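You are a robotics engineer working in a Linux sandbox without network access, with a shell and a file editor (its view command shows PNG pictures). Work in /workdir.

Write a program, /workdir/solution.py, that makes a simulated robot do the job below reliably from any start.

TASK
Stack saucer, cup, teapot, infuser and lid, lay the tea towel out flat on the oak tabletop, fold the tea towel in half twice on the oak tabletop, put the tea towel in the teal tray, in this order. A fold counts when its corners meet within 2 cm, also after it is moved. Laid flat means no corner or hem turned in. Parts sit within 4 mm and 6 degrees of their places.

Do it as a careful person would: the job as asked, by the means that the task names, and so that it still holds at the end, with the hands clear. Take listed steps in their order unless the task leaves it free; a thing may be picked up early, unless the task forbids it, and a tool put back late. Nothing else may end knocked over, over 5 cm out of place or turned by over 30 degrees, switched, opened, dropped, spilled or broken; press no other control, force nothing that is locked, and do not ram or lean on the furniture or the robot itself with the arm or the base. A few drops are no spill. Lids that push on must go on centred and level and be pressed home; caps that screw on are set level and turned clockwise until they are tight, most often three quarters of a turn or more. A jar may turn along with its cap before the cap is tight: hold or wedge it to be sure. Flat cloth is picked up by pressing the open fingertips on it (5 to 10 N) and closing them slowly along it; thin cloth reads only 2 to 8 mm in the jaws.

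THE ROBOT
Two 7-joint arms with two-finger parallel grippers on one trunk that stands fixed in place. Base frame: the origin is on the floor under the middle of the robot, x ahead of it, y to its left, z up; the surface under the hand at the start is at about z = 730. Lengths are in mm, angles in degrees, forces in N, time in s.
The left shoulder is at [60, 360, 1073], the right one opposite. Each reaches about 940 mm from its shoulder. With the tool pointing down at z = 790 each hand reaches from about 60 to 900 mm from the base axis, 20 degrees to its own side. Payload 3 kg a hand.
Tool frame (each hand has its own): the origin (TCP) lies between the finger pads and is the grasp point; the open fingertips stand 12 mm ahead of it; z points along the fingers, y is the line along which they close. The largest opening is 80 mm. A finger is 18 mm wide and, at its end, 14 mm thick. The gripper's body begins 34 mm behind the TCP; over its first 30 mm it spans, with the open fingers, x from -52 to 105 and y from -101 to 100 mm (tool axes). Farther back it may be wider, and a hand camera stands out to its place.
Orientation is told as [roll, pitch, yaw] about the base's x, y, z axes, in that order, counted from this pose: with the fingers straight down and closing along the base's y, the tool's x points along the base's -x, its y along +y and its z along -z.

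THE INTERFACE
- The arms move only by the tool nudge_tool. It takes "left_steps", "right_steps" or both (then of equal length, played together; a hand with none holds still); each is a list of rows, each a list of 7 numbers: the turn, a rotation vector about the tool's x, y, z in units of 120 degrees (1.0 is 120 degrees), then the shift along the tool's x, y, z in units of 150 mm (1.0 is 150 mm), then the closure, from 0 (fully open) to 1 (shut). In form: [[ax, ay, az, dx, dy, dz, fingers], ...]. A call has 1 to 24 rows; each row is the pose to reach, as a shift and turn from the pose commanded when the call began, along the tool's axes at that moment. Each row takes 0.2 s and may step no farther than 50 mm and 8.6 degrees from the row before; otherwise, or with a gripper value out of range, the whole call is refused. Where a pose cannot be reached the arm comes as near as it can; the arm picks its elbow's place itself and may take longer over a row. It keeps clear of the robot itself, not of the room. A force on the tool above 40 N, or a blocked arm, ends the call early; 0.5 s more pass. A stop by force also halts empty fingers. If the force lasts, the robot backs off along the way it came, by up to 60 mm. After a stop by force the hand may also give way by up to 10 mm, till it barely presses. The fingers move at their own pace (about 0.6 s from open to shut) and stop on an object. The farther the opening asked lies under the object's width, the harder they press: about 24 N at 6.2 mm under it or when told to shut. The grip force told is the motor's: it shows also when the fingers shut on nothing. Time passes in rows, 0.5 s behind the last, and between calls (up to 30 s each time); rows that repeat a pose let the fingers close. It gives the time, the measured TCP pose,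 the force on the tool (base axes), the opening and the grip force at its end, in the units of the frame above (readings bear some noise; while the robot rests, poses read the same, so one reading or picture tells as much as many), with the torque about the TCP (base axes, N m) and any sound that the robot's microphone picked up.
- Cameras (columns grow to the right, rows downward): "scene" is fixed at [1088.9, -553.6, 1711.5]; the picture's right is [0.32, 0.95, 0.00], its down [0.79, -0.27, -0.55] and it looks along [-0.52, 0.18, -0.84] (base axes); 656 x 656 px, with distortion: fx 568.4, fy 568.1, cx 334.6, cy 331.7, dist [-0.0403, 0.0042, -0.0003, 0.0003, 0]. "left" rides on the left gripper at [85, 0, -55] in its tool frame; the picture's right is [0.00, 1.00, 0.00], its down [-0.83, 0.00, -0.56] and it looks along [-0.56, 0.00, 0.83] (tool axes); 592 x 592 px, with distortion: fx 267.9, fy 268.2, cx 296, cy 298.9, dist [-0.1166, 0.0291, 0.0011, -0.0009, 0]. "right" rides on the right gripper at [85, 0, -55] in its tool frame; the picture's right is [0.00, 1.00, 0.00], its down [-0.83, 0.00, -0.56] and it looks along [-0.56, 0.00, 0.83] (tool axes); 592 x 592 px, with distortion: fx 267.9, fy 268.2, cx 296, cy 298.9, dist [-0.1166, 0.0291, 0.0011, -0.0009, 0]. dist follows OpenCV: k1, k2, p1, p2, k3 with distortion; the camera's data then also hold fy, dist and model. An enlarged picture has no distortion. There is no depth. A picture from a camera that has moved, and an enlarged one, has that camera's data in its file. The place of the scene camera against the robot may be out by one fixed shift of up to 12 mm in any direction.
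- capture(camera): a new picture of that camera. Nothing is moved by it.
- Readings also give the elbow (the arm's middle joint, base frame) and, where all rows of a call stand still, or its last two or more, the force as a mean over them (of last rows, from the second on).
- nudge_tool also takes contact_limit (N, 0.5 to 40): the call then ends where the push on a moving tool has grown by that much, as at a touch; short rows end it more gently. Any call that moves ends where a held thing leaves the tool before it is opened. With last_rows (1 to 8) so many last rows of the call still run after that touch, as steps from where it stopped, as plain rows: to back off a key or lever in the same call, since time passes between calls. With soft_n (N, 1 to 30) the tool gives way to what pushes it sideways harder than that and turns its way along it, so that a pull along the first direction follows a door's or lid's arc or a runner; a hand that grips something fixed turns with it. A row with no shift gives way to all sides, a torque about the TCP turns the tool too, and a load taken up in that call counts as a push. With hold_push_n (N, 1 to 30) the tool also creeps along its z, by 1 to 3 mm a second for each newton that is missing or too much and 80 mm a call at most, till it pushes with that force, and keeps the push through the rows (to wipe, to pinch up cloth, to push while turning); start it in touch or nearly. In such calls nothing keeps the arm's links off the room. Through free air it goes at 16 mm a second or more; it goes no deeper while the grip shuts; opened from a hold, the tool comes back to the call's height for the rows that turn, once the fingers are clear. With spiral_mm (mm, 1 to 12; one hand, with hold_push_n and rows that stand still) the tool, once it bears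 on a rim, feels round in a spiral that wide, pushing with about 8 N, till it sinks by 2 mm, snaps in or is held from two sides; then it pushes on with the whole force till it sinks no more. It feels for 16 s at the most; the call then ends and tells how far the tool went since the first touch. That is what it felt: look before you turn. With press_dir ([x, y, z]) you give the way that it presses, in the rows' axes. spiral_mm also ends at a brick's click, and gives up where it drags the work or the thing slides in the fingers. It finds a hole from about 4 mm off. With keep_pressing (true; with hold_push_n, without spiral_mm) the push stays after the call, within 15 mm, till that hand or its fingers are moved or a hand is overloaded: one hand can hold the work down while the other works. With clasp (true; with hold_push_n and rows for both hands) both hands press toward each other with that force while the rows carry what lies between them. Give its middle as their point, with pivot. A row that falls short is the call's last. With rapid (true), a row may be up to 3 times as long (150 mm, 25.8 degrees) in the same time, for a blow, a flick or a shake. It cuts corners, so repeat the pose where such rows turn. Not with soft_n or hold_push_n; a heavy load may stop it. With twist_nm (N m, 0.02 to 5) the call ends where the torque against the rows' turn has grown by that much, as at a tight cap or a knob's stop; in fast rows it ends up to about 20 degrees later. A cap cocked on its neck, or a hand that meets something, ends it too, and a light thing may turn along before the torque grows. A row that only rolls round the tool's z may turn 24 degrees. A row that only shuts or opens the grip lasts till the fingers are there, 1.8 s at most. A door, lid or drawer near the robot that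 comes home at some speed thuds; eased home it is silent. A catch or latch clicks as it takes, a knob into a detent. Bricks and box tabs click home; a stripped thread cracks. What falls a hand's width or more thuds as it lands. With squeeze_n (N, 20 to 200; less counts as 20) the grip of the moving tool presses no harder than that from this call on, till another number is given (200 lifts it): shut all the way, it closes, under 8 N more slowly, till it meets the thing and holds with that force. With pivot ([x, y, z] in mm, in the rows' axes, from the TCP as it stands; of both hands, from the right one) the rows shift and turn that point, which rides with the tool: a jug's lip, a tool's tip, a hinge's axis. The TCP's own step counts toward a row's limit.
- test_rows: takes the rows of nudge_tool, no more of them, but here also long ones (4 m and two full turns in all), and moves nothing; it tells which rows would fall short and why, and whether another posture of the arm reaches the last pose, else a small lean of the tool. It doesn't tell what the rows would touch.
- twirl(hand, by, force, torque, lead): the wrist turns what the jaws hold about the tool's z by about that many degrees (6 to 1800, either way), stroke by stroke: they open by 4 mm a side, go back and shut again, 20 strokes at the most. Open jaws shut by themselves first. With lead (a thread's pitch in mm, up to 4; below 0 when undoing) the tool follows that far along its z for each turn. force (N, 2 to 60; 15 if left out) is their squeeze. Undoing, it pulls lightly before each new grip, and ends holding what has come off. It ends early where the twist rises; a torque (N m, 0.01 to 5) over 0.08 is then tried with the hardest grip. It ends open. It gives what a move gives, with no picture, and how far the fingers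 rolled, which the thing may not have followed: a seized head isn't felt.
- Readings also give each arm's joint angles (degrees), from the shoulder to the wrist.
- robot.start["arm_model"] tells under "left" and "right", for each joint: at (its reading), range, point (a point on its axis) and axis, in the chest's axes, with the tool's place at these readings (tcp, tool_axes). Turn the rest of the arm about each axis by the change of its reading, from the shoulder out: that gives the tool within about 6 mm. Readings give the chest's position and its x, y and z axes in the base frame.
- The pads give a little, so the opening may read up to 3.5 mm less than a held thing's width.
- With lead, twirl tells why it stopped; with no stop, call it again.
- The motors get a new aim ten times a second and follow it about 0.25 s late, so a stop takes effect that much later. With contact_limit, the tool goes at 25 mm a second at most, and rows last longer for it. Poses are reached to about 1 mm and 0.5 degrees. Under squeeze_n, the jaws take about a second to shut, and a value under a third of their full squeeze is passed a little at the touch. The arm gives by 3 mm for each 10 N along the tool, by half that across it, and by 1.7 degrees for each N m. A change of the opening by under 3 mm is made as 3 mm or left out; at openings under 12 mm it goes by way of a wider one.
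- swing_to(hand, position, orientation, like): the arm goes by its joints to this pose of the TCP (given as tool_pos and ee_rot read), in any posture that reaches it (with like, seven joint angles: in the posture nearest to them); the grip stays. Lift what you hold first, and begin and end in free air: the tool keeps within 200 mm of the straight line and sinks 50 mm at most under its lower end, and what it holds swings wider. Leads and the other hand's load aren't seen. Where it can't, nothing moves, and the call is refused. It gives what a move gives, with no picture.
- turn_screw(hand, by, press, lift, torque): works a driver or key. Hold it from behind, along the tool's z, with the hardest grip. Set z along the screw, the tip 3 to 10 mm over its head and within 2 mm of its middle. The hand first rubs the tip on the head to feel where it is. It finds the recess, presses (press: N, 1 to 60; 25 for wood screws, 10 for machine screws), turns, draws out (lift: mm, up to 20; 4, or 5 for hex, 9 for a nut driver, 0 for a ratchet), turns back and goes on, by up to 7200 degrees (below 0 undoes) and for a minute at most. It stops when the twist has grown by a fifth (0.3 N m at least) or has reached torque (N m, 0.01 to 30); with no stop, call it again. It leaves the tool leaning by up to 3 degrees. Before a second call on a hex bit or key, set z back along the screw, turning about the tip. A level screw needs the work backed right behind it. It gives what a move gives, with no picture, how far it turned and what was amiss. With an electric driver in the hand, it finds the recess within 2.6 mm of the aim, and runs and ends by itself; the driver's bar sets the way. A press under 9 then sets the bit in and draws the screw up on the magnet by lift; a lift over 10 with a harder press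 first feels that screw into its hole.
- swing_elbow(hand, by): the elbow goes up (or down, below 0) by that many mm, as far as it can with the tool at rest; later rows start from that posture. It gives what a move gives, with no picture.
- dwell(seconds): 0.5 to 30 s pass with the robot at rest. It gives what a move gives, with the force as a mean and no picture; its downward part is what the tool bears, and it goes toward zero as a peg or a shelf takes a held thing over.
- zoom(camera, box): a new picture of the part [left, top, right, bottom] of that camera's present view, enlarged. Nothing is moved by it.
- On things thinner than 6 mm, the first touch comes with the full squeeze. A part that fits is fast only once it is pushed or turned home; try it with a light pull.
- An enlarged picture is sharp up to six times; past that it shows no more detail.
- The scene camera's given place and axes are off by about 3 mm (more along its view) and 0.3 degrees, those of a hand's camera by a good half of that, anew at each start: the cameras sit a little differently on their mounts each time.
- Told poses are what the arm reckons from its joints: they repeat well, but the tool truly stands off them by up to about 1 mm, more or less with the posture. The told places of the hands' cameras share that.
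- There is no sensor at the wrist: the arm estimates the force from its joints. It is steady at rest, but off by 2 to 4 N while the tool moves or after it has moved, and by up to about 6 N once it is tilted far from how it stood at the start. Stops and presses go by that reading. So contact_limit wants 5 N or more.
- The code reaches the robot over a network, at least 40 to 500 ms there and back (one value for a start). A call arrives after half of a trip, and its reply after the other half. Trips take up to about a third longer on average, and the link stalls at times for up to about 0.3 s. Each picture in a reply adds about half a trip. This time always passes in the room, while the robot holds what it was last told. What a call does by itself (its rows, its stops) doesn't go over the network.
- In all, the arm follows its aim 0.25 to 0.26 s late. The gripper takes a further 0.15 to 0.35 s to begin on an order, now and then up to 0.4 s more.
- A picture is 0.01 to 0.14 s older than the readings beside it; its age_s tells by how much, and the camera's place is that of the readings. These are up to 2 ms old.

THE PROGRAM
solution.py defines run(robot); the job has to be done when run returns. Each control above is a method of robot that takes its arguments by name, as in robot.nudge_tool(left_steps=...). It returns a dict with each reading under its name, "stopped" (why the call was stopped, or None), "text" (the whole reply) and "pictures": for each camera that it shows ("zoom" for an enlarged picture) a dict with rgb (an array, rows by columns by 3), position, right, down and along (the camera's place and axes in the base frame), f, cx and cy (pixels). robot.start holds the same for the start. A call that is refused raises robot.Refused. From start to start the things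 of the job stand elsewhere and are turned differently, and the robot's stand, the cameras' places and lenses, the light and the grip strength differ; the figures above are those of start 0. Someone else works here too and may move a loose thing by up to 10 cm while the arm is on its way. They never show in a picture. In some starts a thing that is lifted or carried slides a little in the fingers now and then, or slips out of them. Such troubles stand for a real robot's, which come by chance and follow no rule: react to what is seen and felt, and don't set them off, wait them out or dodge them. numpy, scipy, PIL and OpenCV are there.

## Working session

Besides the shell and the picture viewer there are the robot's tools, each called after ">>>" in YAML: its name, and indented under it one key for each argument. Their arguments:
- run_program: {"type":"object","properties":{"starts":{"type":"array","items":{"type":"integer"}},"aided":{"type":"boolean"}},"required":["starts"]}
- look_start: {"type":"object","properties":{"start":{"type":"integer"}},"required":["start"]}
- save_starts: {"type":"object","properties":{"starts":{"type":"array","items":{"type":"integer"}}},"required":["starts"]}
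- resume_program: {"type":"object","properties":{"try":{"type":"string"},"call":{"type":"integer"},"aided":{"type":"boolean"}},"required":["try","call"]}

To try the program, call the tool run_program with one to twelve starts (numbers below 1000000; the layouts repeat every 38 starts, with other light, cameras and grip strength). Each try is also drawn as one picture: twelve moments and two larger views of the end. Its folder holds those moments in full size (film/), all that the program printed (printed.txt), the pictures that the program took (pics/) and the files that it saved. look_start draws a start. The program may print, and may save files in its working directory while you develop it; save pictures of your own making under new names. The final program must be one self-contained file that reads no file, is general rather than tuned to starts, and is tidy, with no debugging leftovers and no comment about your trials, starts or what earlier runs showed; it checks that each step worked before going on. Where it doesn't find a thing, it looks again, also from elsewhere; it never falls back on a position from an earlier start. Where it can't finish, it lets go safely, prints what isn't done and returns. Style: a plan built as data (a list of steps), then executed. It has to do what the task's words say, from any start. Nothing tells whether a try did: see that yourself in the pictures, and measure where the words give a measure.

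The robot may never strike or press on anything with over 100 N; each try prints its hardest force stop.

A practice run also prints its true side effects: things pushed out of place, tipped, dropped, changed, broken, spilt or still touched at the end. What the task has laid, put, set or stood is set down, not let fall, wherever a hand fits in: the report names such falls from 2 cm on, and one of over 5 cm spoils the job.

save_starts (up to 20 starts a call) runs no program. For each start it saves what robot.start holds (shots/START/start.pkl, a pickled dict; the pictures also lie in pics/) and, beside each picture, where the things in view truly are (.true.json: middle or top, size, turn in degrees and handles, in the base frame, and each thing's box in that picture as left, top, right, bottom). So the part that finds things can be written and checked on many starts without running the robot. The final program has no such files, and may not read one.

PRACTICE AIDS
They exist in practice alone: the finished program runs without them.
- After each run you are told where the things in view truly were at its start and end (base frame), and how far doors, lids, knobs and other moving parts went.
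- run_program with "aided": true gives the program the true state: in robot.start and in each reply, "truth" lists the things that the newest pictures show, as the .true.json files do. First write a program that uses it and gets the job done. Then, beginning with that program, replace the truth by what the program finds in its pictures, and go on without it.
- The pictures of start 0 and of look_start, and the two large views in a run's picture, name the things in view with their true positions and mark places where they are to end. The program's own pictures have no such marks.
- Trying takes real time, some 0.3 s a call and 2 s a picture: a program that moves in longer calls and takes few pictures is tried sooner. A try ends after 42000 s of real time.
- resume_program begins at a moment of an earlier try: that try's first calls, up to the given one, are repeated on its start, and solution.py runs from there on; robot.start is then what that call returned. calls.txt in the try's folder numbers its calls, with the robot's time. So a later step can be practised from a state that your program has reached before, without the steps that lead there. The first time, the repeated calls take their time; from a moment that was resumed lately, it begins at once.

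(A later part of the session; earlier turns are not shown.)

```bash
cd /workdir; cat dev/towel.py
```

```text
# ---------------------------------------------------------------- finding corners in the air

DIAGONAL = 456.0


def beside(tip, toward, back, up, lean):
    return tip - bearing(toward) * back + UP * up, tool_axes(toward, lean)


def approach(hand, tip):
    """The heading along which a hand can best reach up to a point in the air."""
    swing = np.interp(norm((tip - SHOULDER[hand])[:2]), (350.0, 550.0, 650.0, 750.0), (80.0, 60.0, 42.0, 36.0))
    return azimuth(hand, tip) + (swing if hand == "right" else -swing)


def looking_poses(hand, tip):
    side = 1.0 if hand == "right" else -1.0
    return [beside(tip, approach(hand, tip) + side * swing, 215.0, 110.0, 85.0) for swing in (22.0, 0.0, -22.0)]


def reaching_poses(tip, toward):
    """Poses that bring the fingers, pointing upward, round a hanging corner from below."""
    return [beside(tip, toward, *place) for place in ((170.0, -30.0, 120.0), (15.0, -40.0, 125.0), (0.0, 20.0, 125.0))]


def legs_to_look(job, hand, tip):
    first, *rest = looking_poses(hand, tip)
    return [{hand: pose} for pose in job.rig.route(hand, job.rig.aim[hand], first, OPEN) + rest]


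def hang_up(job, holder, twist):
    """Lifts the towel clear of the table, to where the other hand can reach its lower end. Gives that place."""
    taker, options = other(holder), []
    for u, v, h in product(np.arange(-200.0, -39.0, 40.0), np.arange(-100.0, 101.0, 40.0), (300.0, 345.0, 390.0)):
        tip = job.table.at(u, v, h)
        if pointing_for_reach(holder, tip + UP * DIAGONAL)[1]:
            room = min(arm_room(job, taker, *pose) for pose in reaching_poses(tip, approach(taker, tip))[:2])
            distance = norm((tip - SHOULDER[taker])[:2])
            options.append((norm(tip - job.table.at(-100.0, -20.0, 300.0)) / 10.0 + lacking(room, 60.0, 5.0)
                            + lacking(130.0, abs(distance - 570.0), 20.0), tip))
    options.sort(key=lambda option: option[0])
    for rank in RANKS[RANKS < len(options)]:
        tip = options[rank][1]
        toward = approach(taker, tip)
        stages = [raised(job, [holder], 300.0), {holder: (tip + UP * DIAGONAL, toward + 180.0 + twist)}]
        reaching = [{taker: pose} for pose in reaching_poses(tip, toward)]
        if job.rig.can(legs_through(job, stages) + legs_to_look(job, taker, tip) + reaching):
            note('station', holder, rank, options[rank][0], job.table.local(tip))
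            convey(job, stages)
            return tip
    raise Failed("no place was found to hang the towel")


def find_lowest_corner(job, hand, guess):
    """Looks at the hanging towel from three sides, and again if it ends far from the guess or not plainly in a corner."""
    for last in (False, True):
        legs, views = legs_to_look(job, hand, guess), []
        if not job.rig.can(legs):
            break
        for part in (legs[:-2], legs[-2:-1], legs[-1:]):
            job.rig.play(part + [{hand: ()}])
            views.append(job.rig.capture(hand))
            note('look', 'low')
        tip, is_corner = lowest_point(views, guess)
        note('lowest', tip, 'low', is_corner, 'length', norm(tip - job.rig.aim[other(hand)][0]))
        if abs(tip[2] - guess[2]) < 110.0 and (is_corner or last):
            return tip, is_corner
        guess = at_height(guess, np.clip(tip[2] - 30.0, guess[2] + 10.0, guess[2] + 170.0))
    raise Failed("the lower end of the hanging towel was not found")


def levelling_legs(job, taker, tip, toward):
    """Legs that swing two hands from one above the other to side by side, with the tools turning downward."""
    holder = other(taker)
    top = job.rig.aim[holder][0]
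    span, legs = np.clip(norm(top - tip) - 70.0, 250.0, 370.0), []
    for share in (1 / 3, 2 / 3, 1.0):
        line = bearing(toward) * np.sin(share * np.pi / 2) + UP * np.cos(share * np.pi / 2)
        middle = at_height((top + tip) / 2, np.interp(share, (0, 1), ((top + tip)[2] / 2, tip[2] + 120.0)))
        legs.append(poses_of({taker: (middle - line * span / 2, toward), holder: (middle + line * span / 2, toward + 180.0)}))
        if share < 1.0:
            legs[-1][taker] = beside(middle - line * span / 2, toward, 0.0, 0.0, 125.0 * (1.0 - share))
    return legs


def take_lowest_corner(job, holder, twist):
    """Hangs the towel from one hand and takes its lowest corner with the other. Gives how far down that hung."""
    rig, taker = job.rig, other(holder)
    tip, is_corner = find_lowest_corner(job, taker, hang_up(job, holder, twist))
    length = norm(tip - rig.aim[holder][0])
    for swing in (0.0, 12.0, -12.0, 24.0, -24.0):
        toward = approach(taker, tip) + swing
        poses, levelling = reaching_poses(tip, toward), levelling_legs(job, taker, tip, toward)
        if min(arm_room(job, taker, *pose) for pose in poses) > 10.0 and rig.can([{taker: pose} for pose in poses] + levelling):
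            break
    else:
        raise Failed("the hand does not get to the hanging corner")
    rig.move(taker, *poses[:2])
    rig.move(taker, poses[2], (), (None, None, 0.0), step=22.0)
    note('air', swing, rig.width(taker), 'held', rig.capture(taker))
    if not job.holds(taker):
        rig.move(taker, (None, None, OPEN), *poses[1::-1], looking_poses(taker, tip)[1])
        raise Failed("the hanging corner was not gripped")
    if not rig.play(levelling, step=40.0) or not all(map(job.holds, HANDS)):
        raise Failed("the towel slipped out of the fingers")
    note('level', 'held')
    job.cornered = job.cornered | {taker} if is_corner else job.cornered - {taker}
    return length


def hand_over(job, keeper):
    """Brings both hands close together high above the table and lets one of them go."""
    rig, hand, path = job.rig, other(keeper), ((0.0, 630.0),)
    lays = lays_over(job, np.arange(-260.0, -19.0, 40.0), np.arange(-100.0, 121.0, 40.0), np.arange(-150.0, -29.0, 20.0), 1.0)
    here = {hand: p for hand, (p, _) in rig.aim.items()}
    costs = sum(norm(p - here[hand]) for hand, (p, _) in lays.stages(250.0, path)[0].items()) / 30.0
    costs += lacking(-job.table.outside(TABLE_HALF, lays.at(0.0, 0.0)), 100.0)
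    convey(job, best_lay(job, "hand the towel over", lays, costs, 250.0, path).stages(250.0, path))
    rig.move(hand, (None, None, OPEN))
    p, axes = rig.aim[hand]
    p = p + unit(p - rig.aim[keeper][0]) * 130.0
    rig.move(hand, (p, leant_for_reach(hand, p, yaw_of(axes))))


# ---------------------------------------------------------------- laying the towel out

SHORT_SPAN = 295.0
FLAT_AT = -78.0
CROWN = ((240.0, 290.0), (232.0, 238.0), (130.0, 182.0), (0.0, 105.0))
SPREAD = ((405.0, 425.0), (400.0, 392.0), (280.0, 320.0), (125.0, 180.0), (50.0, 108.0), (15.0, 62.0), (0.0, 40.0))


def pinching_cost(job, hand, points, spread):
    """A cost for how badly a hand could pinch at points that may turn out so far from these."""
    return (lacking(spare_reach(hand, at_height(points, TABLE_Z + 14.0)), spread)
            + lacking(clear_of_trays(job, points), spread + 30.0)
            + lacking(-job.table.outside(TABLE_HALF, points), spread + 10.0)
            + lacking(clear_of_china(job, points), spread + 70.0))


class Lays:
    """Ways for both hands to lay the towel down, moving square to the line between them with the cloth trailing.

    Each has the middle between the hands at its end, the heading from the left hand to the right one, and each
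    hand's yaw against that line.
    """

    def __init__(self, *fields):
        self.fields = np.broadcast_arrays(*fields)
        self.x, self.y, self.angle, self.side, *self.grips = self.fields

    def __getitem__(self, index):
        return Lays(*(field[index] for field in self.fields))

    def at(self, along, back, h=0.0):
        middle = np.stack([self.x, self.y, np.full_like(self.x, TABLE_Z + h)], -1)
        return middle + bearing(self.angle) * along + bearing(self.angle + 90.0 * self.side) * back

    def onward(self):
        return self.angle - 90.0 * self.side

    def stages(self, span, path):
        return [{hand: (self.at(way * span / 2, back, h), self.angle + grip)
                 for hand, way, grip in zip(HANDS, (-1, 1), self.grips)} for back, h in path]


def lays_over(job, us, vs, angles, side):
    u, v, angle = (x.ravel() for x in np.meshgrid(us, vs, angles))
    return Lays(*job.table.at(u, v).T[:2], job.table.angle + angle, side, 0.0, 0.0)


def best_lay(job, what, lays, costs, span, path):
    """Chooses among lays with their costs, and with yaws that twist the cloth in the fingers little."""
    aim = job.rig.aim
    line = heading(aim["right"][0] - aim["left"][0])
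    reach = sum(lacking(spare_reach(hand, p), -60.0, 20.0)
                for stage in lays.stages(span, path[::3]) for hand, (p, _) in stage.items())
    best = np.argsort(costs + reach)[:120, None, None]
    twists = np.meshgrid(*[np.arange(-90.0, 91.0, 30.0)] * 2)
    lays = Lays(*lays[best].fields[:4], *(yaw_of(aim[hand][1]) - line + twist for hand, twist in zip(HANDS, twists)))
    stages = lays.stages(span, path)
    costs = costs[best] + sum((twist / 20.0) ** 2 for twist in twists) + sum(stage_cost(job, x) for x in stages) / 3
    for hand in HANDS:
        roll = wrist_roll(hand, *stages[0][hand]) - wrist_roll(hand, aim[hand][0], yaw_of(aim[hand][1]))
        costs += IMPOSSIBLE * (np.abs(roll) > 190.0)
    lift = raised(job, HANDS, 200.0)
    return lays[choose(job, what, costs, lambda index: legs_through(job, [lift] + lays[index].stages(span, path)))]


def hang_taut(job, lay, path, longest):
    """Lifts the towel to the start of a path and pulls it taut. Gives how far apart the hands then are."""
    span = norm(job.rig.aim["left"][0] - job.rig.aim["right"][0])
    convey(job, [raised(job, HANDS, 200.0)] + lay.stages(np.clip(span - 15.0, 190.0, longest - 85.0), path[:1]))
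    return stretch(job, longest)


def across_line(pinches, line):
    """Ways to pinch, with a cost where the pleat would not run along a line."""
    return [(cost + 12.0 * np.sin(np.radians(yaw - heading(line))) ** 2, point, yaw) for cost, point, yaw in pinches]


def take_two(job, pairs):
    """Pinches the best of some pairs (cost, tip, tip) with both hands. Tells whether they got to one."""
    options = []
    for cost, *tips in pairs:
        for order in (tips, tips[::-1]):
            line = order[1].point - order[0].point
            ways = {hand: across_line(tip.pinches, line) for hand, tip in zip(HANDS, order)}
            turned = lacking(70.0, abs(wrap(heading(line) - job.table.angle + 90.0)), 4.0)
            lifted = crowding(*(arm_balls(hand, tip.point + UP * 200.0, -UP, heading(line)) for hand, tip in zip(HANDS, order)))
            options += [(cost + more + turned + lifted, poses) for more, poses in press_pairs(job, ways, NIP.gap)]
    try:
        poses = reachable(job, [option for option in options if option[0] < 300.0], NIP.gap)
    except Failed:
        return False
    if not pinch(job, poses, NIP):
        raise Failed("the towel was not gripped by both hands")
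    return True


def take_anywhere(job, outline):
    """Pinches the towel with one hand, at best on a square corner far from its middle."""
    ways = [(cost + abs(tip.angle - 90.0) / 6.0 + (240.0 - norm(tip.point - outline.middle)) / 4.0, point, yaw)
            for tip in outline.tips() for cost, point, yaw in tip.pinches]
    ways += [(110.0, outline.middle, yaw) for yaw in (0.0, 60.0, 120.0)]
    if not pinch(job, reachable(job, [x for hand in HANDS for x in press_poses(job, hand, ways, NIP.gap)], NIP.gap), NIP):
        raise Failed("the towel was not gripped")


def next_corner(lays, keeper, back=165.0):
    """Where the corner a short edge from the keeper's lies, once the towel hung by its diagonal has been trailed."""
    return lays.at(105.0 if keeper == "right" else -105.0, back)


def keeper_cost(job, lays, keeper):
    """The cost of lays if this hand is to keep its corner and the other one is to take the next."""
    hand, corner, touchdown = other(keeper), next_corner(lays, keeper), next_corner(lays, keeper, CROWN[1][0])
    cost = pinching_cost(job, hand, corner, 45.0) + 60.0 * (keeper not in job.cornered)
    cost += lacking(np.minimum(-job.table.outside(TABLE_HALF, touchdown), clear_of_trays(job, touchdown)), 65.0, 5.0)
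    return cost + stage_cost(job, {hand: (corner + UP * 14.0, lays.angle), keeper: lays.stages(440.0, CROWN)[-1][keeper]}) / 2


def crown_lays(job):
    """The ways to trail the towel's two free corners on the table, with their costs."""
    lays = lays_over(job, np.arange(-100.0, 141.0, 20.0), np.arange(-160.0, 61.0, 20.0), np.arange(-135.0, -44.0, 15.0), -1.0)
    costs = np.minimum(*(keeper_cost(job, lays, keeper) for keeper in HANDS))
    costs += np.abs(wrap(lays.angle - job.table.angle + 90.0)) / 10.0
    for (back, h), along in product(CROWN, np.linspace(-230.0, 230.0, 9)):
        hem = lays.at(along, back, h - min(h, 222.0, 380.0 - 1.45 * abs(along)))
        costs += lacking(clear_of_china(job, hem), 35.0, 6.0)
    return lays, costs + sum(lacking(spare_reach(hand, p), -110.0, 12.0) for hand, (p, _) in lays.stages(440.0, CROWN)[-1].items())


def lay_crown(job, lays, costs):
    """Pulls the diagonal taut and trails the corners that hang below it on the table.

    Gives the hand that is to let go, and where the corner next to the other hand should lie.
    """
    lay = best_lay(job, "hang the towel by its diagonal", lays, costs, 450.0, CROWN)
    span = hang_taut(job, lay, CROWN, 475.0) - 8.0
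    note('crown', 'held')
    convey(job, lay.stages(span, CROWN), step=30.0)
    keeper = min(HANDS, key=lambda keeper: keeper_cost(job, lay, keeper))
    return other(keeper), next_corner(lay, keeper)


def take_next_corner(job, hand, place):
    """Lets a hand go and pinches with it the corner that lies near a place."""
    keeper = other(hand)
    p, axes = job.rig.aim[keeper]
    held = at_height(p, TABLE_Z)
    for aside in (0.5, 0.25):
        leant = leant_for_reach(keeper, p, yaw_of(axes), unit(place - held) * aside)
        if job.clearance(p, leant, 0.0, job.posts()) > 20.0 and job.rig.can([{keeper: (p, leant)}]):
            job.rig.move(keeper, (p, leant))
            break
    for grip in (NIP, WIDE_NIP):
        release(job, [hand])
        tips = Outline([job.look(place, 340.0)], job.table).tips()
        note('tips', job.table.local(place), [(job.table.local(tip.point)[:2].astype(int), int(tip.angle)) for tip in tips], 'towel')
        ways = [(cost + norm(tip.point - place) / 4.0 + abs(tip.angle - 90.0) / 4.0, point, yaw)
                for tip in tips if 150.0 < norm(tip.point - held) < 290.0 and norm(tip.point - place) < 110.0 and tip.angle < 125.0
                for cost, point, yaw in across_line(tip.pinches, tip.point - held)]
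        if not ways:
            raise Failed("the towel's next corner did not show")
        if pinch(job, reachable(job, press_poses(job, hand, ways, grip.gap), grip.gap), grip):
            return
    raise Failed("the towel's next corner was not gripped")


def lane(job):
    """The line between the trays, as a place along the table's v, that the towel is best laid along and folded on."""
    vs = np.arange(-120.0, 120.0, 4.0)
    lines = job.table.at(np.linspace(-270.0, 120.0, 14), vs[:, None])
    room = clear_of_trays(job, lines).min(1)
    costs = lacking(room, TOWEL[1] / 2 + 45.0, 20.0) + lacking(room, TOWEL[1] / 2 + 10.0, 1.0)
    costs += creasing_cost(job, job.table.at(FLAT_AT, vs), np.full_like(vs, job.table.angle + 90.0), TOWEL[1]) / 4.0
    return vs[np.argmin(costs)]


def spread(job):
    """Draws the towel by the two held corners onto the table, and lets them drop just past its near edge."""
    middle = lane(job)
    lays = lays_over(job, np.arange(-342.0, -279.0, 12.0), middle + np.arange(-48.0, 25.0, 12.0), -90.0, 1.0)
    u, v, _ = job.table.local(lays.at(0.0, 0.0)).T
    costs = np.abs(u + 318.0) / 2.0 + np.abs(v - middle) / 2.0
    costs += lacking(clear_of_trays(job, job.table.at(-100.0, v)), TOWEL[1] / 2 + 10.0, 3.0)
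    lay = best_lay(job, "spread the towel", lays, costs, 235.0, SPREAD)
    span = hang_taut(job, lay, SPREAD, SHORT_SPAN + 10.0)
    if span > SHORT_SPAN:
        raise Failed("the hands did not have a short edge of the towel")
    note('edge', 'held')
    convey(job, lay.stages(span - 6.0, SPREAD), step=30.0)
    release(job, HANDS)
    job.towel = lay.at(0.0, 200.0)


def slide(job, ways, shift, turned=0.0):
    """Presses on the cloth in one of some ways (a cost, the middle, the yaw) and slides it, turning as well."""
    posts, options = job.posts(), []
    for hand in HANDS:
        for cost, poses in press_poses(job, hand, ways, OPEN):
            p, axes = poses[hand]
            final = turn(UP, turned) @ axes
            if abs(wrist_roll(hand, p + shift, yaw_of(final)) - wrist_roll(hand, p, yaw_of(axes)) - turned) < 120.0:
                options.append((cost + job.pose_cost(hand, p + shift, final, OPEN, posts), poses))
    poses = reachable(job, options, OPEN)
    (hand, (_, axes)), = poses.items()
    press(job, poses, OPEN, 6.5)
    job.rig.move(hand, (job.rig.aim[hand][0] + shift, turn(UP, turned) @ axes), (), step=13.0, swing=7.0,
                 hold_push_n=6.5, press_dir=[float(x) for x in -axes[2]])
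    release(job, [hand], OPEN)


def draw_onto_table(job):
    """Draws the towel by its far end until the near end has come up over the table's edge."""
    outline = see_towel(job)
    note('laid', outline, 'towel')
    u, v, _ = job.table.local(outline.rim).T
    if u.max() < -170.0:
        raise Failed("too little of the towel lay on the table")
    middles = [np.mean([v[band].min(), v[band].max()]) if band.any() else 0.0
               for band in (np.abs(u - u.max() + 60.0) < 30.0, np.abs(u + 240.0) < 20.0)]
    end = np.median(u[(u > u.max() - 90.0) & (np.abs(v - middles[0]) < 60.0) | (u == u.max())])
    skew = np.clip(np.degrees(np.arctan2(middles[0] - middles[1], max(end + 180.0, 150.0))), -10.0, 10.0)
    point = job.table.at(end - 20.0, middles[0])
    goal = job.table.at(FLAT_AT + TOWEL[0] / 2 - 20.0, np.clip(lane(job), middles[0] - 25.0, middles[0] + 25.0))
    note('draw', skew, job.table.local(point), job.table.local(goal))
    slide(job, [(0.0, point, job.table.angle + skew)], goal - point, -skew)
    job.towel = goal - job.table.u * 180.0


def set_down_cloth(job):
    """Opens the hands, after laying whatever cloth they hold on the free part of the table."""
    holders = sorted((hand for hand in HANDS if job.holds(hand)), key=lambda hand: spare_reach(hand, job.table.at(-100.0, 0.0, 50.0)))
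    release(job, [hand for hand in HANDS if hand not in holders[-1:] and job.rig.gap[hand] < OPEN], OPEN)
    for hand in holders[-1:]:
        job.park(other(hand))
        ends = job.table.grid(200.0, 120.0, 20.0)[:, :, None]
        yaws = yaw_of(job.rig.aim[hand][1]) + np.array([0.0, -60.0, 60.0])
        stages = [{hand: (ends + job.table.u * u + UP * h, yaws)} for u, h in ((160.0, 470.0), (150.0, 330.0), (0.0, 35.0))]
        costs = sum(stage_cost(job, stage) for stage in stages) + norm(ends - job.table.at(-150.0, -20.0)) / 5.0
        costs += lacking(clear_of_china(job, ends), 130.0) + lacking(-job.table.outside(TABLE_HALF, ends), 80.0)
        lift = raised(job, [hand], 300.0)

        def legs_of(index):
            return legs_through(job, [lift] + [candidate(index, costs.shape, stage) for stage in stages])

        job.rig.play(legs_of(choose(job, "set the towel down", costs, legs_of)), step=35.0)
        job.towel = at_height(job.rig.aim[hand][0], TABLE_Z) + job.table.u * 80.0
        release(job, [hand], OPEN)


def short_edges(outline):
    """Pairs of square corners, with costs, that lie a short edge apart on a towel that is mostly open."""
    pairs = []
    for a, b in combinations(outline.tips(), 2):
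        flaws = abs(norm(a.point - b.point) - TOWEL[1]), abs(a.angle - 90.0), abs(b.angle - 90.0)
        depth = abs(np.cross(unit(a.point - b.point), outline.middle - a.point)[2])
        if outline.area > 0.65 * TOWEL.prod() and flaws[0] < 40.0 and max(flaws[1:]) < 22.0 and depth > 145.0:
            pairs.append((sum(flaws) / 2.0, a, b))
    return pairs


def take_short_edge(job):
    """From the towel in one hand or both, gets to both holding the ends of a short edge."""
    holder = max((hand for hand in HANDS if job.holds(hand)), key=lambda hand: hand in job.cornered)
    for count in range(4):
        if job.holds(other(holder)):
            hand_over(job, holder)
        elif job.rig.gap[other(holder)] < OPEN:
            release(job, [other(holder)], OPEN)
            job.park(other(holder))
        length = take_lowest_corner(job, holder, (-70.0, 0.0, 70.0)[job.rounds % 3])
        holder = other(holder)
        if length > 410.0 - 10.0 * count:
            lays, costs = crown_lays(job)
            note('crown cost', costs.min(), sorted(job.cornered))
            if costs.min() < 50.0 + 30.0 * count:
                return take_next_corner(job, *lay_crown(job, lays, costs))
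    raise Failed("the towel did not hang open")


def far_edge(job, outline):
    """The same for the far end of a towel that is nearly flat. Spread by that end, it is turned over."""
    frame, size = outline.box(job.table.angle)
    tips = []
    for side in (-1.0, 1.0):
        point = outline.rim[np.argmin(norm(outline.rim - frame.at(size[0] / 2, side * size[1] / 2)))]
        middle = point - frame.u * 30.0 - frame.v * side * 12.0
        tips.append(Tip(point, 90.0, [(abs(skew) / 4.0, middle, frame.angle + 90.0 + skew) for skew in (0.0, -20.0, 20.0)]))
    nearly_flat = outline.area > 0.85 * TOWEL.prod() and size[0] > size[1] and norm(tips[0].point - tips[1].point) > 215.0
    return [(0.0, *tips)] * bool(nearly_flat)


def open_out(job):
    """One round of getting a short edge into the hands and spreading the towel by it."""
    job.rounds += 1
    if len(job.free_hands()) < 2:
        take_short_edge(job)
    elif job.respread < 2 and (take_two(job, far_edge(job, job.outline))
                               or job.respread == 0 and take_two(job, short_edges(job.outline))):
        job.respread += 1
    else:
        job.respread = 0
        take_anywhere(job, job.outline)
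        take_short_edge(job)
    spread(job)
    draw_onto_table(job)


def lies_flat(job):
    """Looks at the towel from right above and tells whether it lies on the tabletop with nothing turned in."""
    job.outline = see_towel(job, closely=True)
    frame, size = job.outline.box(job.table.angle)
    corners, deepest = job.outline.dents(frame, size)
    note('flat', job.table.local(frame.centre), frame.angle - job.table.angle, size, corners, deepest, 'towel')
    on_top = job.table.outside(TABLE_HALF, job.outline.rim).max() < 6.0 and clear_of_trays(job, job.outline.rim).min() > -6.0
    return on_top and np.all(size > TOWEL - 7.0) and max(corners.max(), deepest) < 10.0


def lay_flat(job):
    """Opens the towel out once, from however it lies or hangs, and checks it."""
    if len(job.failures) > 1 and job.failures[-1] == job.failures[-2]:
        set_down_cloth(job)
    if len(job.free_hands()) == 2:
        release(job, [hand for hand in HANDS if job.rig.gap[hand] < OPEN], OPEN)
        job.outline = job.outline or see_towel(job)
    open_out(job)
    if not lies_flat(job):
        raise Failed("a corner or hem of the towel is turned in")
```

```bash
cd /workdir; cat dev/fold.py dev/main.py dev/hooks.py dev/dev_main.py dev/dbg.py
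```

```text
# ---------------------------------------------------------------- folding

INSET = 21.0
SCOOP_IN = 18.0
PACKET = TOWEL / 2
HEADINGS = np.arange(-180.0, 180.0, 15.0)


def fold_path(low, brush):
    """The crease's way down, as distances from its end and heights. The hems first brush the table, then trail."""
    return ((low + brush + 30.0, low + 30.0), (low + brush + 10.0, low + 7.0), (low + 10.0, low - 12.0),
            (0.45 * low, 0.6 * low), (0.0, 27.0), (-45.0, 35.0))


def off_free_table(job, points, margin):
    """A cost for cloth that lies at these points, near a tray or the table's edge."""
    return lacking(np.minimum(clear_of_trays(job, points), -job.table.outside(TABLE_HALF, points)), margin, 3.0)


def piece_cost(job, middles, angles, size):
    """The same for whole rectangles of this size, with their first side along the headings."""
    return np.max([off_free_table(job, middles + bearing(angles) * u * size[0] + bearing(angles + 90.0) * v * size[1], 16.0)
                   for u, v in product((-0.5, 0.0, 0.5), repeat=2)], 0)


def creasing_cost(job, middles, angles, length):
    """How badly the hands, back to back, could pinch the ends of lines of this length."""
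    costs = []
    for line in (angles, angles + 180.0):
        half, places = bearing(line) * (length / 2 - INSET), at_height(middles, TABLE_Z + 22.0)
        costs.append(stage_cost(job, {"left": (places - half, line), "right": (places + half, line + 180.0)}, 300.0))
    return np.minimum(*costs)


def move_folded(job, frame, goal):
    """Slides the folded towel by its middle from one frame to another, and looks at it there."""
    turned = wrap(goal.angle - frame.angle)
    slide(job, [(0.0, frame.centre, frame.angle + yaw) for yaw in (0.0, 90.0)], goal.centre - frame.centre, turned)
    job.towel, job.crease = goal.centre, job.crease + turned
    job.outline = see_towel(job, closely=True); miss(job, 'slid')


def check_fold(job, wanted):
    """Checks that the towel's outline is the rectangle that a fold of this size gives."""
    frame, size = job.outline.box(job.crease)
    corners, deepest = job.outline.dents(frame, size)
    note('fold', job.table.local(job.towel), job.table.local(frame.centre), frame.angle - job.table.angle, size, corners, deepest, job.outline.area / wanted.prod(), 'towel'); miss(job, 'fold'); study(job)
    if np.abs(size - wanted).max() > 22.0 or deepest > 25.0:
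        raise Failed("the towel's edges do not meet")


def line_options(job, ends, gap):
    """Costs and poses for pinching both ends of a line, at best with the hands back to back."""
    angle, options = heading(ends[1] - ends[0]), []
    for first in HANDS:
        for cost, poses in press_pairs(job, {first: [(0.0, ends[0], angle)], other(first): [(0.0, ends[1], angle)]}, gap):
            facing = sum(np.dot(axes[:, 0], np.mean(ends, 0) - p) > 0.0 for p, axes in poses.values())
            options.append((cost + 15.0 * facing, poses))
    return options


def bring_within_reach(job, frame, size):
    """Slides the towel to where both hands can pinch its middle line, the frame's u, if they can't do so well here."""
    def pinching(there):
        ends = there.at(np.array([-1.0, 1.0]) * (size[0] / 2 - INSET), 0.0)
        return min((cost for cost, _ in line_options(job, ends, 60.0)), default=IMPOSSIBLE)

    middles, angles = job.table.grid(220.0, 140.0, 20.0)[:, :, None], frame.angle + np.arange(-90.0, 91.0, 15.0)
    moving = 60.0 + piece_cost(job, middles, angles, size) + norm(middles - frame.centre) / 10.0 + np.abs(angles - frame.angle) / 5.0
    best, goal = pinching(frame), None
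    here = best
    for flat in np.argsort(moving + creasing_cost(job, middles, angles, size[0]), axis=None)[RANKS[:10]]:
        i, j, k = np.unravel_index(flat, moving.shape)
        there = Frame(middles[i, j, 0], angles[k])
        if moving[i, j, k] < best:
            best, goal = min((best, goal), (moving[i, j, k] + pinching(there), there), key=lambda option: option[0])
    note('within', here, best)
    if goal:
        move_folded(job, frame, goal)


def pinch_middle_line(job, outline, frame, size, grip):
    """Pinches the towel with both hands near the ends of its middle line, the frame's u."""
    reach = size[0] / 2 - INSET
    ends = [frame.at(u, outline.edges_across(frame, u * 0.8).mean()) for u in (-reach, reach)]
    note('ends', [job.table.local(e) for e in ends], 'towel')
    if not pinch(job, reachable(job, line_options(job, ends, grip.gap), grip.gap), grip):
        raise Failed("the towel's middle line was not gripped")


def fold_lays(job, hang, path, outlook):
    """The ways to lay down the towel that hangs from the hands, with costs; outlook gives those for the next step."""
    aim = job.rig.aim
    line = aim["right"][0] - aim["left"][0]
    span = norm(line)
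    grid = np.meshgrid(np.arange(-260.0, 201.0, 20.0), np.arange(-160.0, 141.0, 20.0), HEADINGS, (1.0, -1.0))
    u, v, angle, side = (x.ravel() for x in grid)
    grips = [yaw_of(aim[hand][1]) - heading(line) for hand in HANDS]
    lays = Lays(*job.table.at(u, v).T[:2], job.table.angle + angle, side, *grips)
    turned = np.abs(wrap(lays.angle - heading(line)))
    costs = turned / 6.0 + norm(lays.at(0.0, path[0][0]) - at_height(aim["left"][0] + line / 2, TABLE_Z)) / 25.0
    costs += piece_cost(job, lays.at(0.0, (path[1][0] - 10.0) / 2), lays.angle, (span + 2 * INSET, path[1][0] + 10.0))
    best = np.flatnonzero((costs < 90.0) & (turned < 125.0))
    lays = lays[best]
    stages = lays.stages(span, path)
    costs = costs[best] + sum(stage_cost(job, stages[i], upright) for i, upright in ((0, 50.0), (2, 50.0), (4, 150.0), (5, 10.0))) / 2
    for hand in HANDS:
        roll = wrist_roll(hand, *stages[0][hand]) - wrist_roll(hand, aim[hand][0], yaw_of(aim[hand][1]))
        costs += IMPOSSIBLE * (np.abs(roll) > 170.0)
    return lays, costs + outlook(lays.at(0.0, hang / 2 - 16.0), lays.onward())


def lay_fold(job, hang, path, outlook):
    """Lifts the pinched line till both halves hang together, and lays them down."""
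    span = norm(job.rig.aim["right"][0] - job.rig.aim["left"][0])
    lays, costs = fold_lays(job, hang, path, outlook)
    lift = raised(job, HANDS, path[0][1] + 10.0)
    lay = lays[choose(job, "lay the fold down", costs, lambda index: legs_through(
        job, [lift] + lays[index].stages(span, path)))]
    convey(job, [lift], step=30.0); miss(job, 'hang', lay.onward())
    convey(job, lay.stages(span, path)[:3], 28.0); miss(job, 'brush', lay.onward())
    convey(job, lay.stages(span, path)[3:5], 28.0); miss(job, 'down', lay.onward())
    release(job, HANDS, 24.0, lay.stages(span, path)[5:])
    job.towel, job.crease = lay.at(0.0, hang / 2 - 16.0), float(lay.onward())
    job.outline = see_towel(job, closely=True)


def fold_across(job):
    """Folds the flat towel so that its short edges meet."""
    frame, size = job.outline.box(job.table.angle + 90.0)
    pinch_middle_line(job, job.outline, frame, size, ONE_LAYER)
    lay_fold(job, PACKET[0], fold_path(194.0, 55.0), lambda middles, creases: np.minimum(creasing_cost(job, middles, creases, PACKET[0]), 80.0))
    check_fold(job, TOWEL / (2, 1) + 4.0)


def tray_frame(job):
    """The teal tray's frame, with v pointing to the free part of the table."""
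    return Frame(job.tray.centre, job.table.angle + wrap(job.tray.angle - job.table.angle, 180.0))


def boarding_cost(job, middles, creases):
    """How far packets lie from the place beside the tray, with the crease toward it, from which they go in."""
    tray = tray_frame(job)
    return np.minimum(np.abs(wrap(creases - tray.angle + 90.0)) / 2.0, 25.0) + norm(middles - tray.at(0.0, 220.0)) / 15.0


def fold_again(job):
    """Folds the towel at right angles to its first crease."""
    bring_within_reach(job, *job.outline.box(job.crease))
    pinch_middle_line(job, job.outline, *job.outline.box(job.crease), TWO_LAYERS); miss(job, 'pinch2')
    lay_fold(job, PACKET[1], fold_path(120.0, 100.0), lambda middles, creases: boarding_cost(job, middles, creases))
    check_fold(job, PACKET[::-1] + 4.0)


def put_away(job):
    """Takes the packet by its last crease and draws it over the rim into the tray."""
    see_tray(job)
    tray = tray_frame(job)
    frame, size = job.outline.box(job.crease)
    if abs(wrap(frame.angle - tray.angle + 90.0)) > 20.0 or abs(tray.local(frame.centre)[0]) > 50.0:
        move_folded(job, frame, Frame(tray.at(0.0, 225.0), tray.angle - 90.0))
        frame, size = job.outline.box(job.crease)
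    grip = frame.at(size[0] / 2 - SCOOP_IN, 0.0)
    options = [option for hand in HANDS for option in press_poses(job, hand, [(0.0, grip, frame.angle + 90.0)], SCOOP.gap)]

    def stages_of(poses):
        (hand, (p, axes)), = poses.items()
        yaw = yaw_of(axes) + tray.angle - 90.0 - frame.angle
        return [{hand: (p + UP * 25.0, yaw_of(axes))}] + [
            {hand: (tray.at(0.0, v, h), yaw)} for v, h in ((130, 68), (70, 70), (0, 62), (-52, 45), (-47, 28))]

    poses = reachable(job, [(cost + sum(stage_cost(job, x) for x in stages_of(poses)[1:4]), poses) for cost, poses in options], SCOOP.gap)
    if not pinch(job, poses, SCOOP):
        raise Failed("the packet was not gripped")
    miss(job, 'scoop')
    convey(job, stages_of(poses)[:3], step=20.0); miss(job, 'rim'); convey(job, stages_of(poses)[3:], step=20.0); miss(job, 'in')
    release(job, list(poses), 26.0)
    job.towel = tray.centre
    job.outline = see_towel(job)
    note('tray', tray.local(job.outline.rim).min(0), tray.local(job.outline.rim).max(0), 'towel'); miss(job, 'tray'); study(job)
    if tray.outside(TRAY_HALF, job.outline.rim).max() > 0.0 or job.outline.area < 0.85 * PACKET.prod():
        raise Failed("the towel does not lie inside the tray")


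# ---------------------------------------------------------------- the plan

@dataclass
class Step:
    """What is to be done, by which action, how often it may be tried, and how many steps to go back if it fails."""
    what: str
    action: object
    tries: int
    back: int = 0


PLAN = [
    Step("find the table and the things on it", survey, 2),
    Step("stand the cup on the saucer", partial(stack, part=CUP, base=SAUCER), 4),
    Step("stand the teapot on the cup", partial(stack, part=TEAPOT, base=CUP), 4),
    Step("put the infuser in the teapot", partial(stack, part=INFUSER, base=TEAPOT), 4),
    Step("put the lid on the infuser", partial(stack, part=LID, base=INFUSER), 4),
    Step("find where the teal tray leaves room", see_tray, 1),
    Step("lay the tea towel out flat", lay_flat, 16),
    Step("fold the tea towel in half", fold_across, 5, back=1),
    Step("fold the tea towel in half again", fold_again, 4, back=2),
    Step("put the tea towel in the teal tray", put_away, 3, back=3),
]


def leave(job):
    """Sets down whatever the hands still hold and takes them clear."""
    for action in (set_down_cloth, lambda job: job.park("left"), lambda job: job.park("right")):
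        try:
            action(job)
        except (Failed, job.rig.robot.Refused) as failure:
            print("While leaving:", failure)


def run(robot):
    job, index, tries = Job(robot), 0, [0] * len(PLAN)
    begin(job)
    while index < len(PLAN) and tries[index] < PLAN[index].tries and go_on(job, PLAN[index]):
        step = PLAN[index]
        tries[index] += 1
        try:
            step.action(job)
            index += 1
        except (Failed, robot.Refused) as failure:
            note('FAILED', step.what, failure, job.rig.reading['time_s'])
            job.failures.append(str(failure))
            index -= step.back
    leave(job)
    for step in PLAN[index:]:
        print("Not done:", step.what)

LIMIT = 300.0
T0 = []
def begin(job):
    JOB.append(job)
    global SCOOP, SCOOP_IN
    if START % 2: SCOOP, SCOOP_IN = Grip(46.0, 18.0, 3.0, 0.0), 10.0
def go_on(job, step):
    t = job.rig.reading['time_s']; note('STEP', step.what, t)
    if step.action is lay_flat:
        T0.append(t)
        return t - T0[0] < LIMIT
    return True
def study(job):
    try:
        C = np.array(truth(job.rig, 'tea towel')['own_corners'], float); mid = job.outline.middle
        if norm(C - C.mean(0)).max() > 70: return
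        c = C.mean(0); out = heading(mid - c); posts, options = job.posts(), []
        for hand, dy, lean in product(HANDS, (0., 25., -25.), (-10., 5., 20.)):
            axes = tool_axes(out + dy + 180.0, -lean); p = c - axes @ (CAMERA_AXES[2] * 200. + CAMERA_AT)
            axes2 = tool_axes(out + dy, lean); p2 = c - axes2 @ (CAMERA_AXES[2] * 200. + CAMERA_AT)
            for q, a in ((p, axes), (p2, axes2)):
                look = a @ CAMERA_AXES[2]
                if np.dot(look[:2], (mid - c)[:2]) > 0: options.append((job.pose_cost(hand, q, a, OPEN, posts) + abs(dy) / 3 - 40 * look[2] + norm(q - job.rig.aim[hand][0]) / 100, hand, q, a))
        hand = job.go_to_best(options); job.rig.zoom(hand, c, 45.0); note('study', 'towel')
    except Failed as e: note('study failed', e)

_run = run
def run(robot):
    try: _run(robot)
    except Exception:
        import traceback; log(traceback.format_exc())


# ---- development only
import os, pickle, re, sys
START = int(re.search(r'start(\d+)', os.getcwd()).group(1)) if re.search(r'start(\d+)', os.getcwd()) else -1
LOG = open('log.txt', 'a', buffering=1) if START >= 0 else sys.stdout
TRUTH = {}
JOB = []
NCALL = [0]
def log(*a): print(*a, file=LOG)
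def r1(v): return np.round(np.asarray(v, float), 1).tolist()
STD = ('time_s', 'left_', 'right_', 'chest', 'left joints', 'right joints')
_call = Rig.call
def _logged(self, control, **kw):
    t = time.time()
    if not TRUTH:
        for th in self.robot.start.get('truth') or []: TRUTH[th['name']] = th
    rep = _call(self, control, **kw); NCALL[0] += 1
    for th in rep.get('truth') or []: TRUTH[th['name']] = th
    s = '#%d %s' % (NCALL[0], control)
    if control in ('nudge_tool', 'swing_to', 'dwell'):
        for h in HANDS:
            if h+'_steps' in kw or kw.get('hand') == h:
                s += ' %s[%d] %s %s F%s w%.1f/%.0f' % (h[0].upper(), len(kw.get(h+'_steps', [])), rep[h+'_tool_pos'], rep[h+'_ee_rot'], rep.get(h+'_mean force', rep[h+'_wrist_force']), rep[h+'_width'], rep[h+'_finger_force'])
        s += ' t=%s' % rep['time_s']
    else: s += ' %s' % kw.get('camera', '')
    if control == 'test_rows' and not any('would fall' in k for k in rep): return rep
    if control in ('capture', 'zoom'):
        pic = list(rep['pictures'].values())[0]
        os.makedirs('shots', exist_ok=True)
        cv2.imwrite('shots/%03d.png' % NCALL[0], np.asarray(pic['rgb'])[..., ::-1])
        pickle.dump(dict(pic={k: v for k, v in pic.items() if k != 'rgb'}, truth=dict(TRUTH), camera=kw['camera'], control=control,
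                         cast=self.cast.get(kw['camera']), reading={k: v for k, v in self.reading.items() if k not in ('pictures', 'text', 'truth', 'arm_model')}), open('shots/%03d.pkl' % NCALL[0], 'wb'))
    extra = [l for l in rep.get('text', '').split('\n') if l and not l.startswith(STD)] if control not in ('capture', 'zoom') else []
    log(s, 'real=%.0f' % (time.time()-t), ('STOP ' + str(rep['stopped'])) if rep.get('stopped') else '', *[e for e in extra if e != rep.get('stopped')])
    return rep
Rig.call = _logged
def truth(rig, name):
    if not TRUTH:
        for th in rig.robot.start.get('truth') or []: TRUTH[th['name']] = th
    return TRUTH[name]
def corners(rig, say=True):
    t = truth(rig, 'tea towel'); C = np.array(t['own_corners'])
    if say: log('   towel', C.astype(int).tolist(), t['lies_open'], t['top_z'], 'sides', [int(norm(C[i]-C[(i+1) % 4])) for i in range(4)])
    return C

NAMES = dict(saucer='blue-rimmed saucer', cup='wide teacup', teapot='little teapot', infuser='tea infuser', lid='teapot lid')
def fmt(a):
    if isinstance(a, Part):
        t = TRUTH.get(NAMES[a.name])
        if not t: return a.name
        c = np.array(t['centre'], float)-(14*bearing(t['yaw']) if a is CUP else 0)
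        return '%s[true %s y%d t%d]' % (a.name, r1(c), t['yaw'], t['tilt'])
    if isinstance(a, Placing): return 'foot%s tilt%s h%.0f' % (r1(a.foot), r1(np.degrees(a.axis[:2])), a.handle)
    if isinstance(a, Frame): return 'frame%s %.1f' % (r1(a.centre[:2]), a.angle)
    if isinstance(a, View): return ''
    if isinstance(a, Outline): return 'outline(%.0f%% sure %.2f)' % (a.area/TOWEL.prod()*100, a.sure.mean())
    if isinstance(a, str) and a == 'towel':
        t = TRUTH.get('tea towel')
        if not t or not JOB or not JOB[0].table: return a
        return 'TRUE%s %s' % (str([np.round(JOB[0].table.local(c)).astype(int).tolist() for c in t['own_corners']]).replace(' ', ''), t['lies_open'])
    if isinstance(a, str) and a == 'low' and 'tea towel' in TRUTH:
        C = np.array(TRUTH['tea towel']['own_corners']); i = np.argsort(C[:, 2]); return 'LOW%d%s next+%d' % (i[0], str(C[i[0]].astype(int).tolist()).replace(' ', ''), C[i[1], 2] - C[i[0], 2])
    if isinstance(a, str) and a == 'held' and 'tea towel' in TRUTH:
        C = np.array(TRUTH['tea towel']['own_corners']); rig = JOB[0].rig
        return ' '.join('%s:c%d@%d' % (h[0], np.argmin(norm(C - rig.pose(h)[0])), norm(C - rig.pose(h)[0]).min()) for h in HANDS) + ' sides' + str([int(norm(C[i] - C[(i + 1) % 4])) for i in range(4)]).replace(' ', '')
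    if isinstance(a, (float, np.floating)): return '%.2f' % a
    if isinstance(a, np.ndarray): return str(r1(a))
    if isinstance(a, (tuple, list)): return '(' + ' '.join(fmt(x) for x in a) + ')'
    return str(a)
def note(*a): log('   >', *[fmt(x) for x in a])
```

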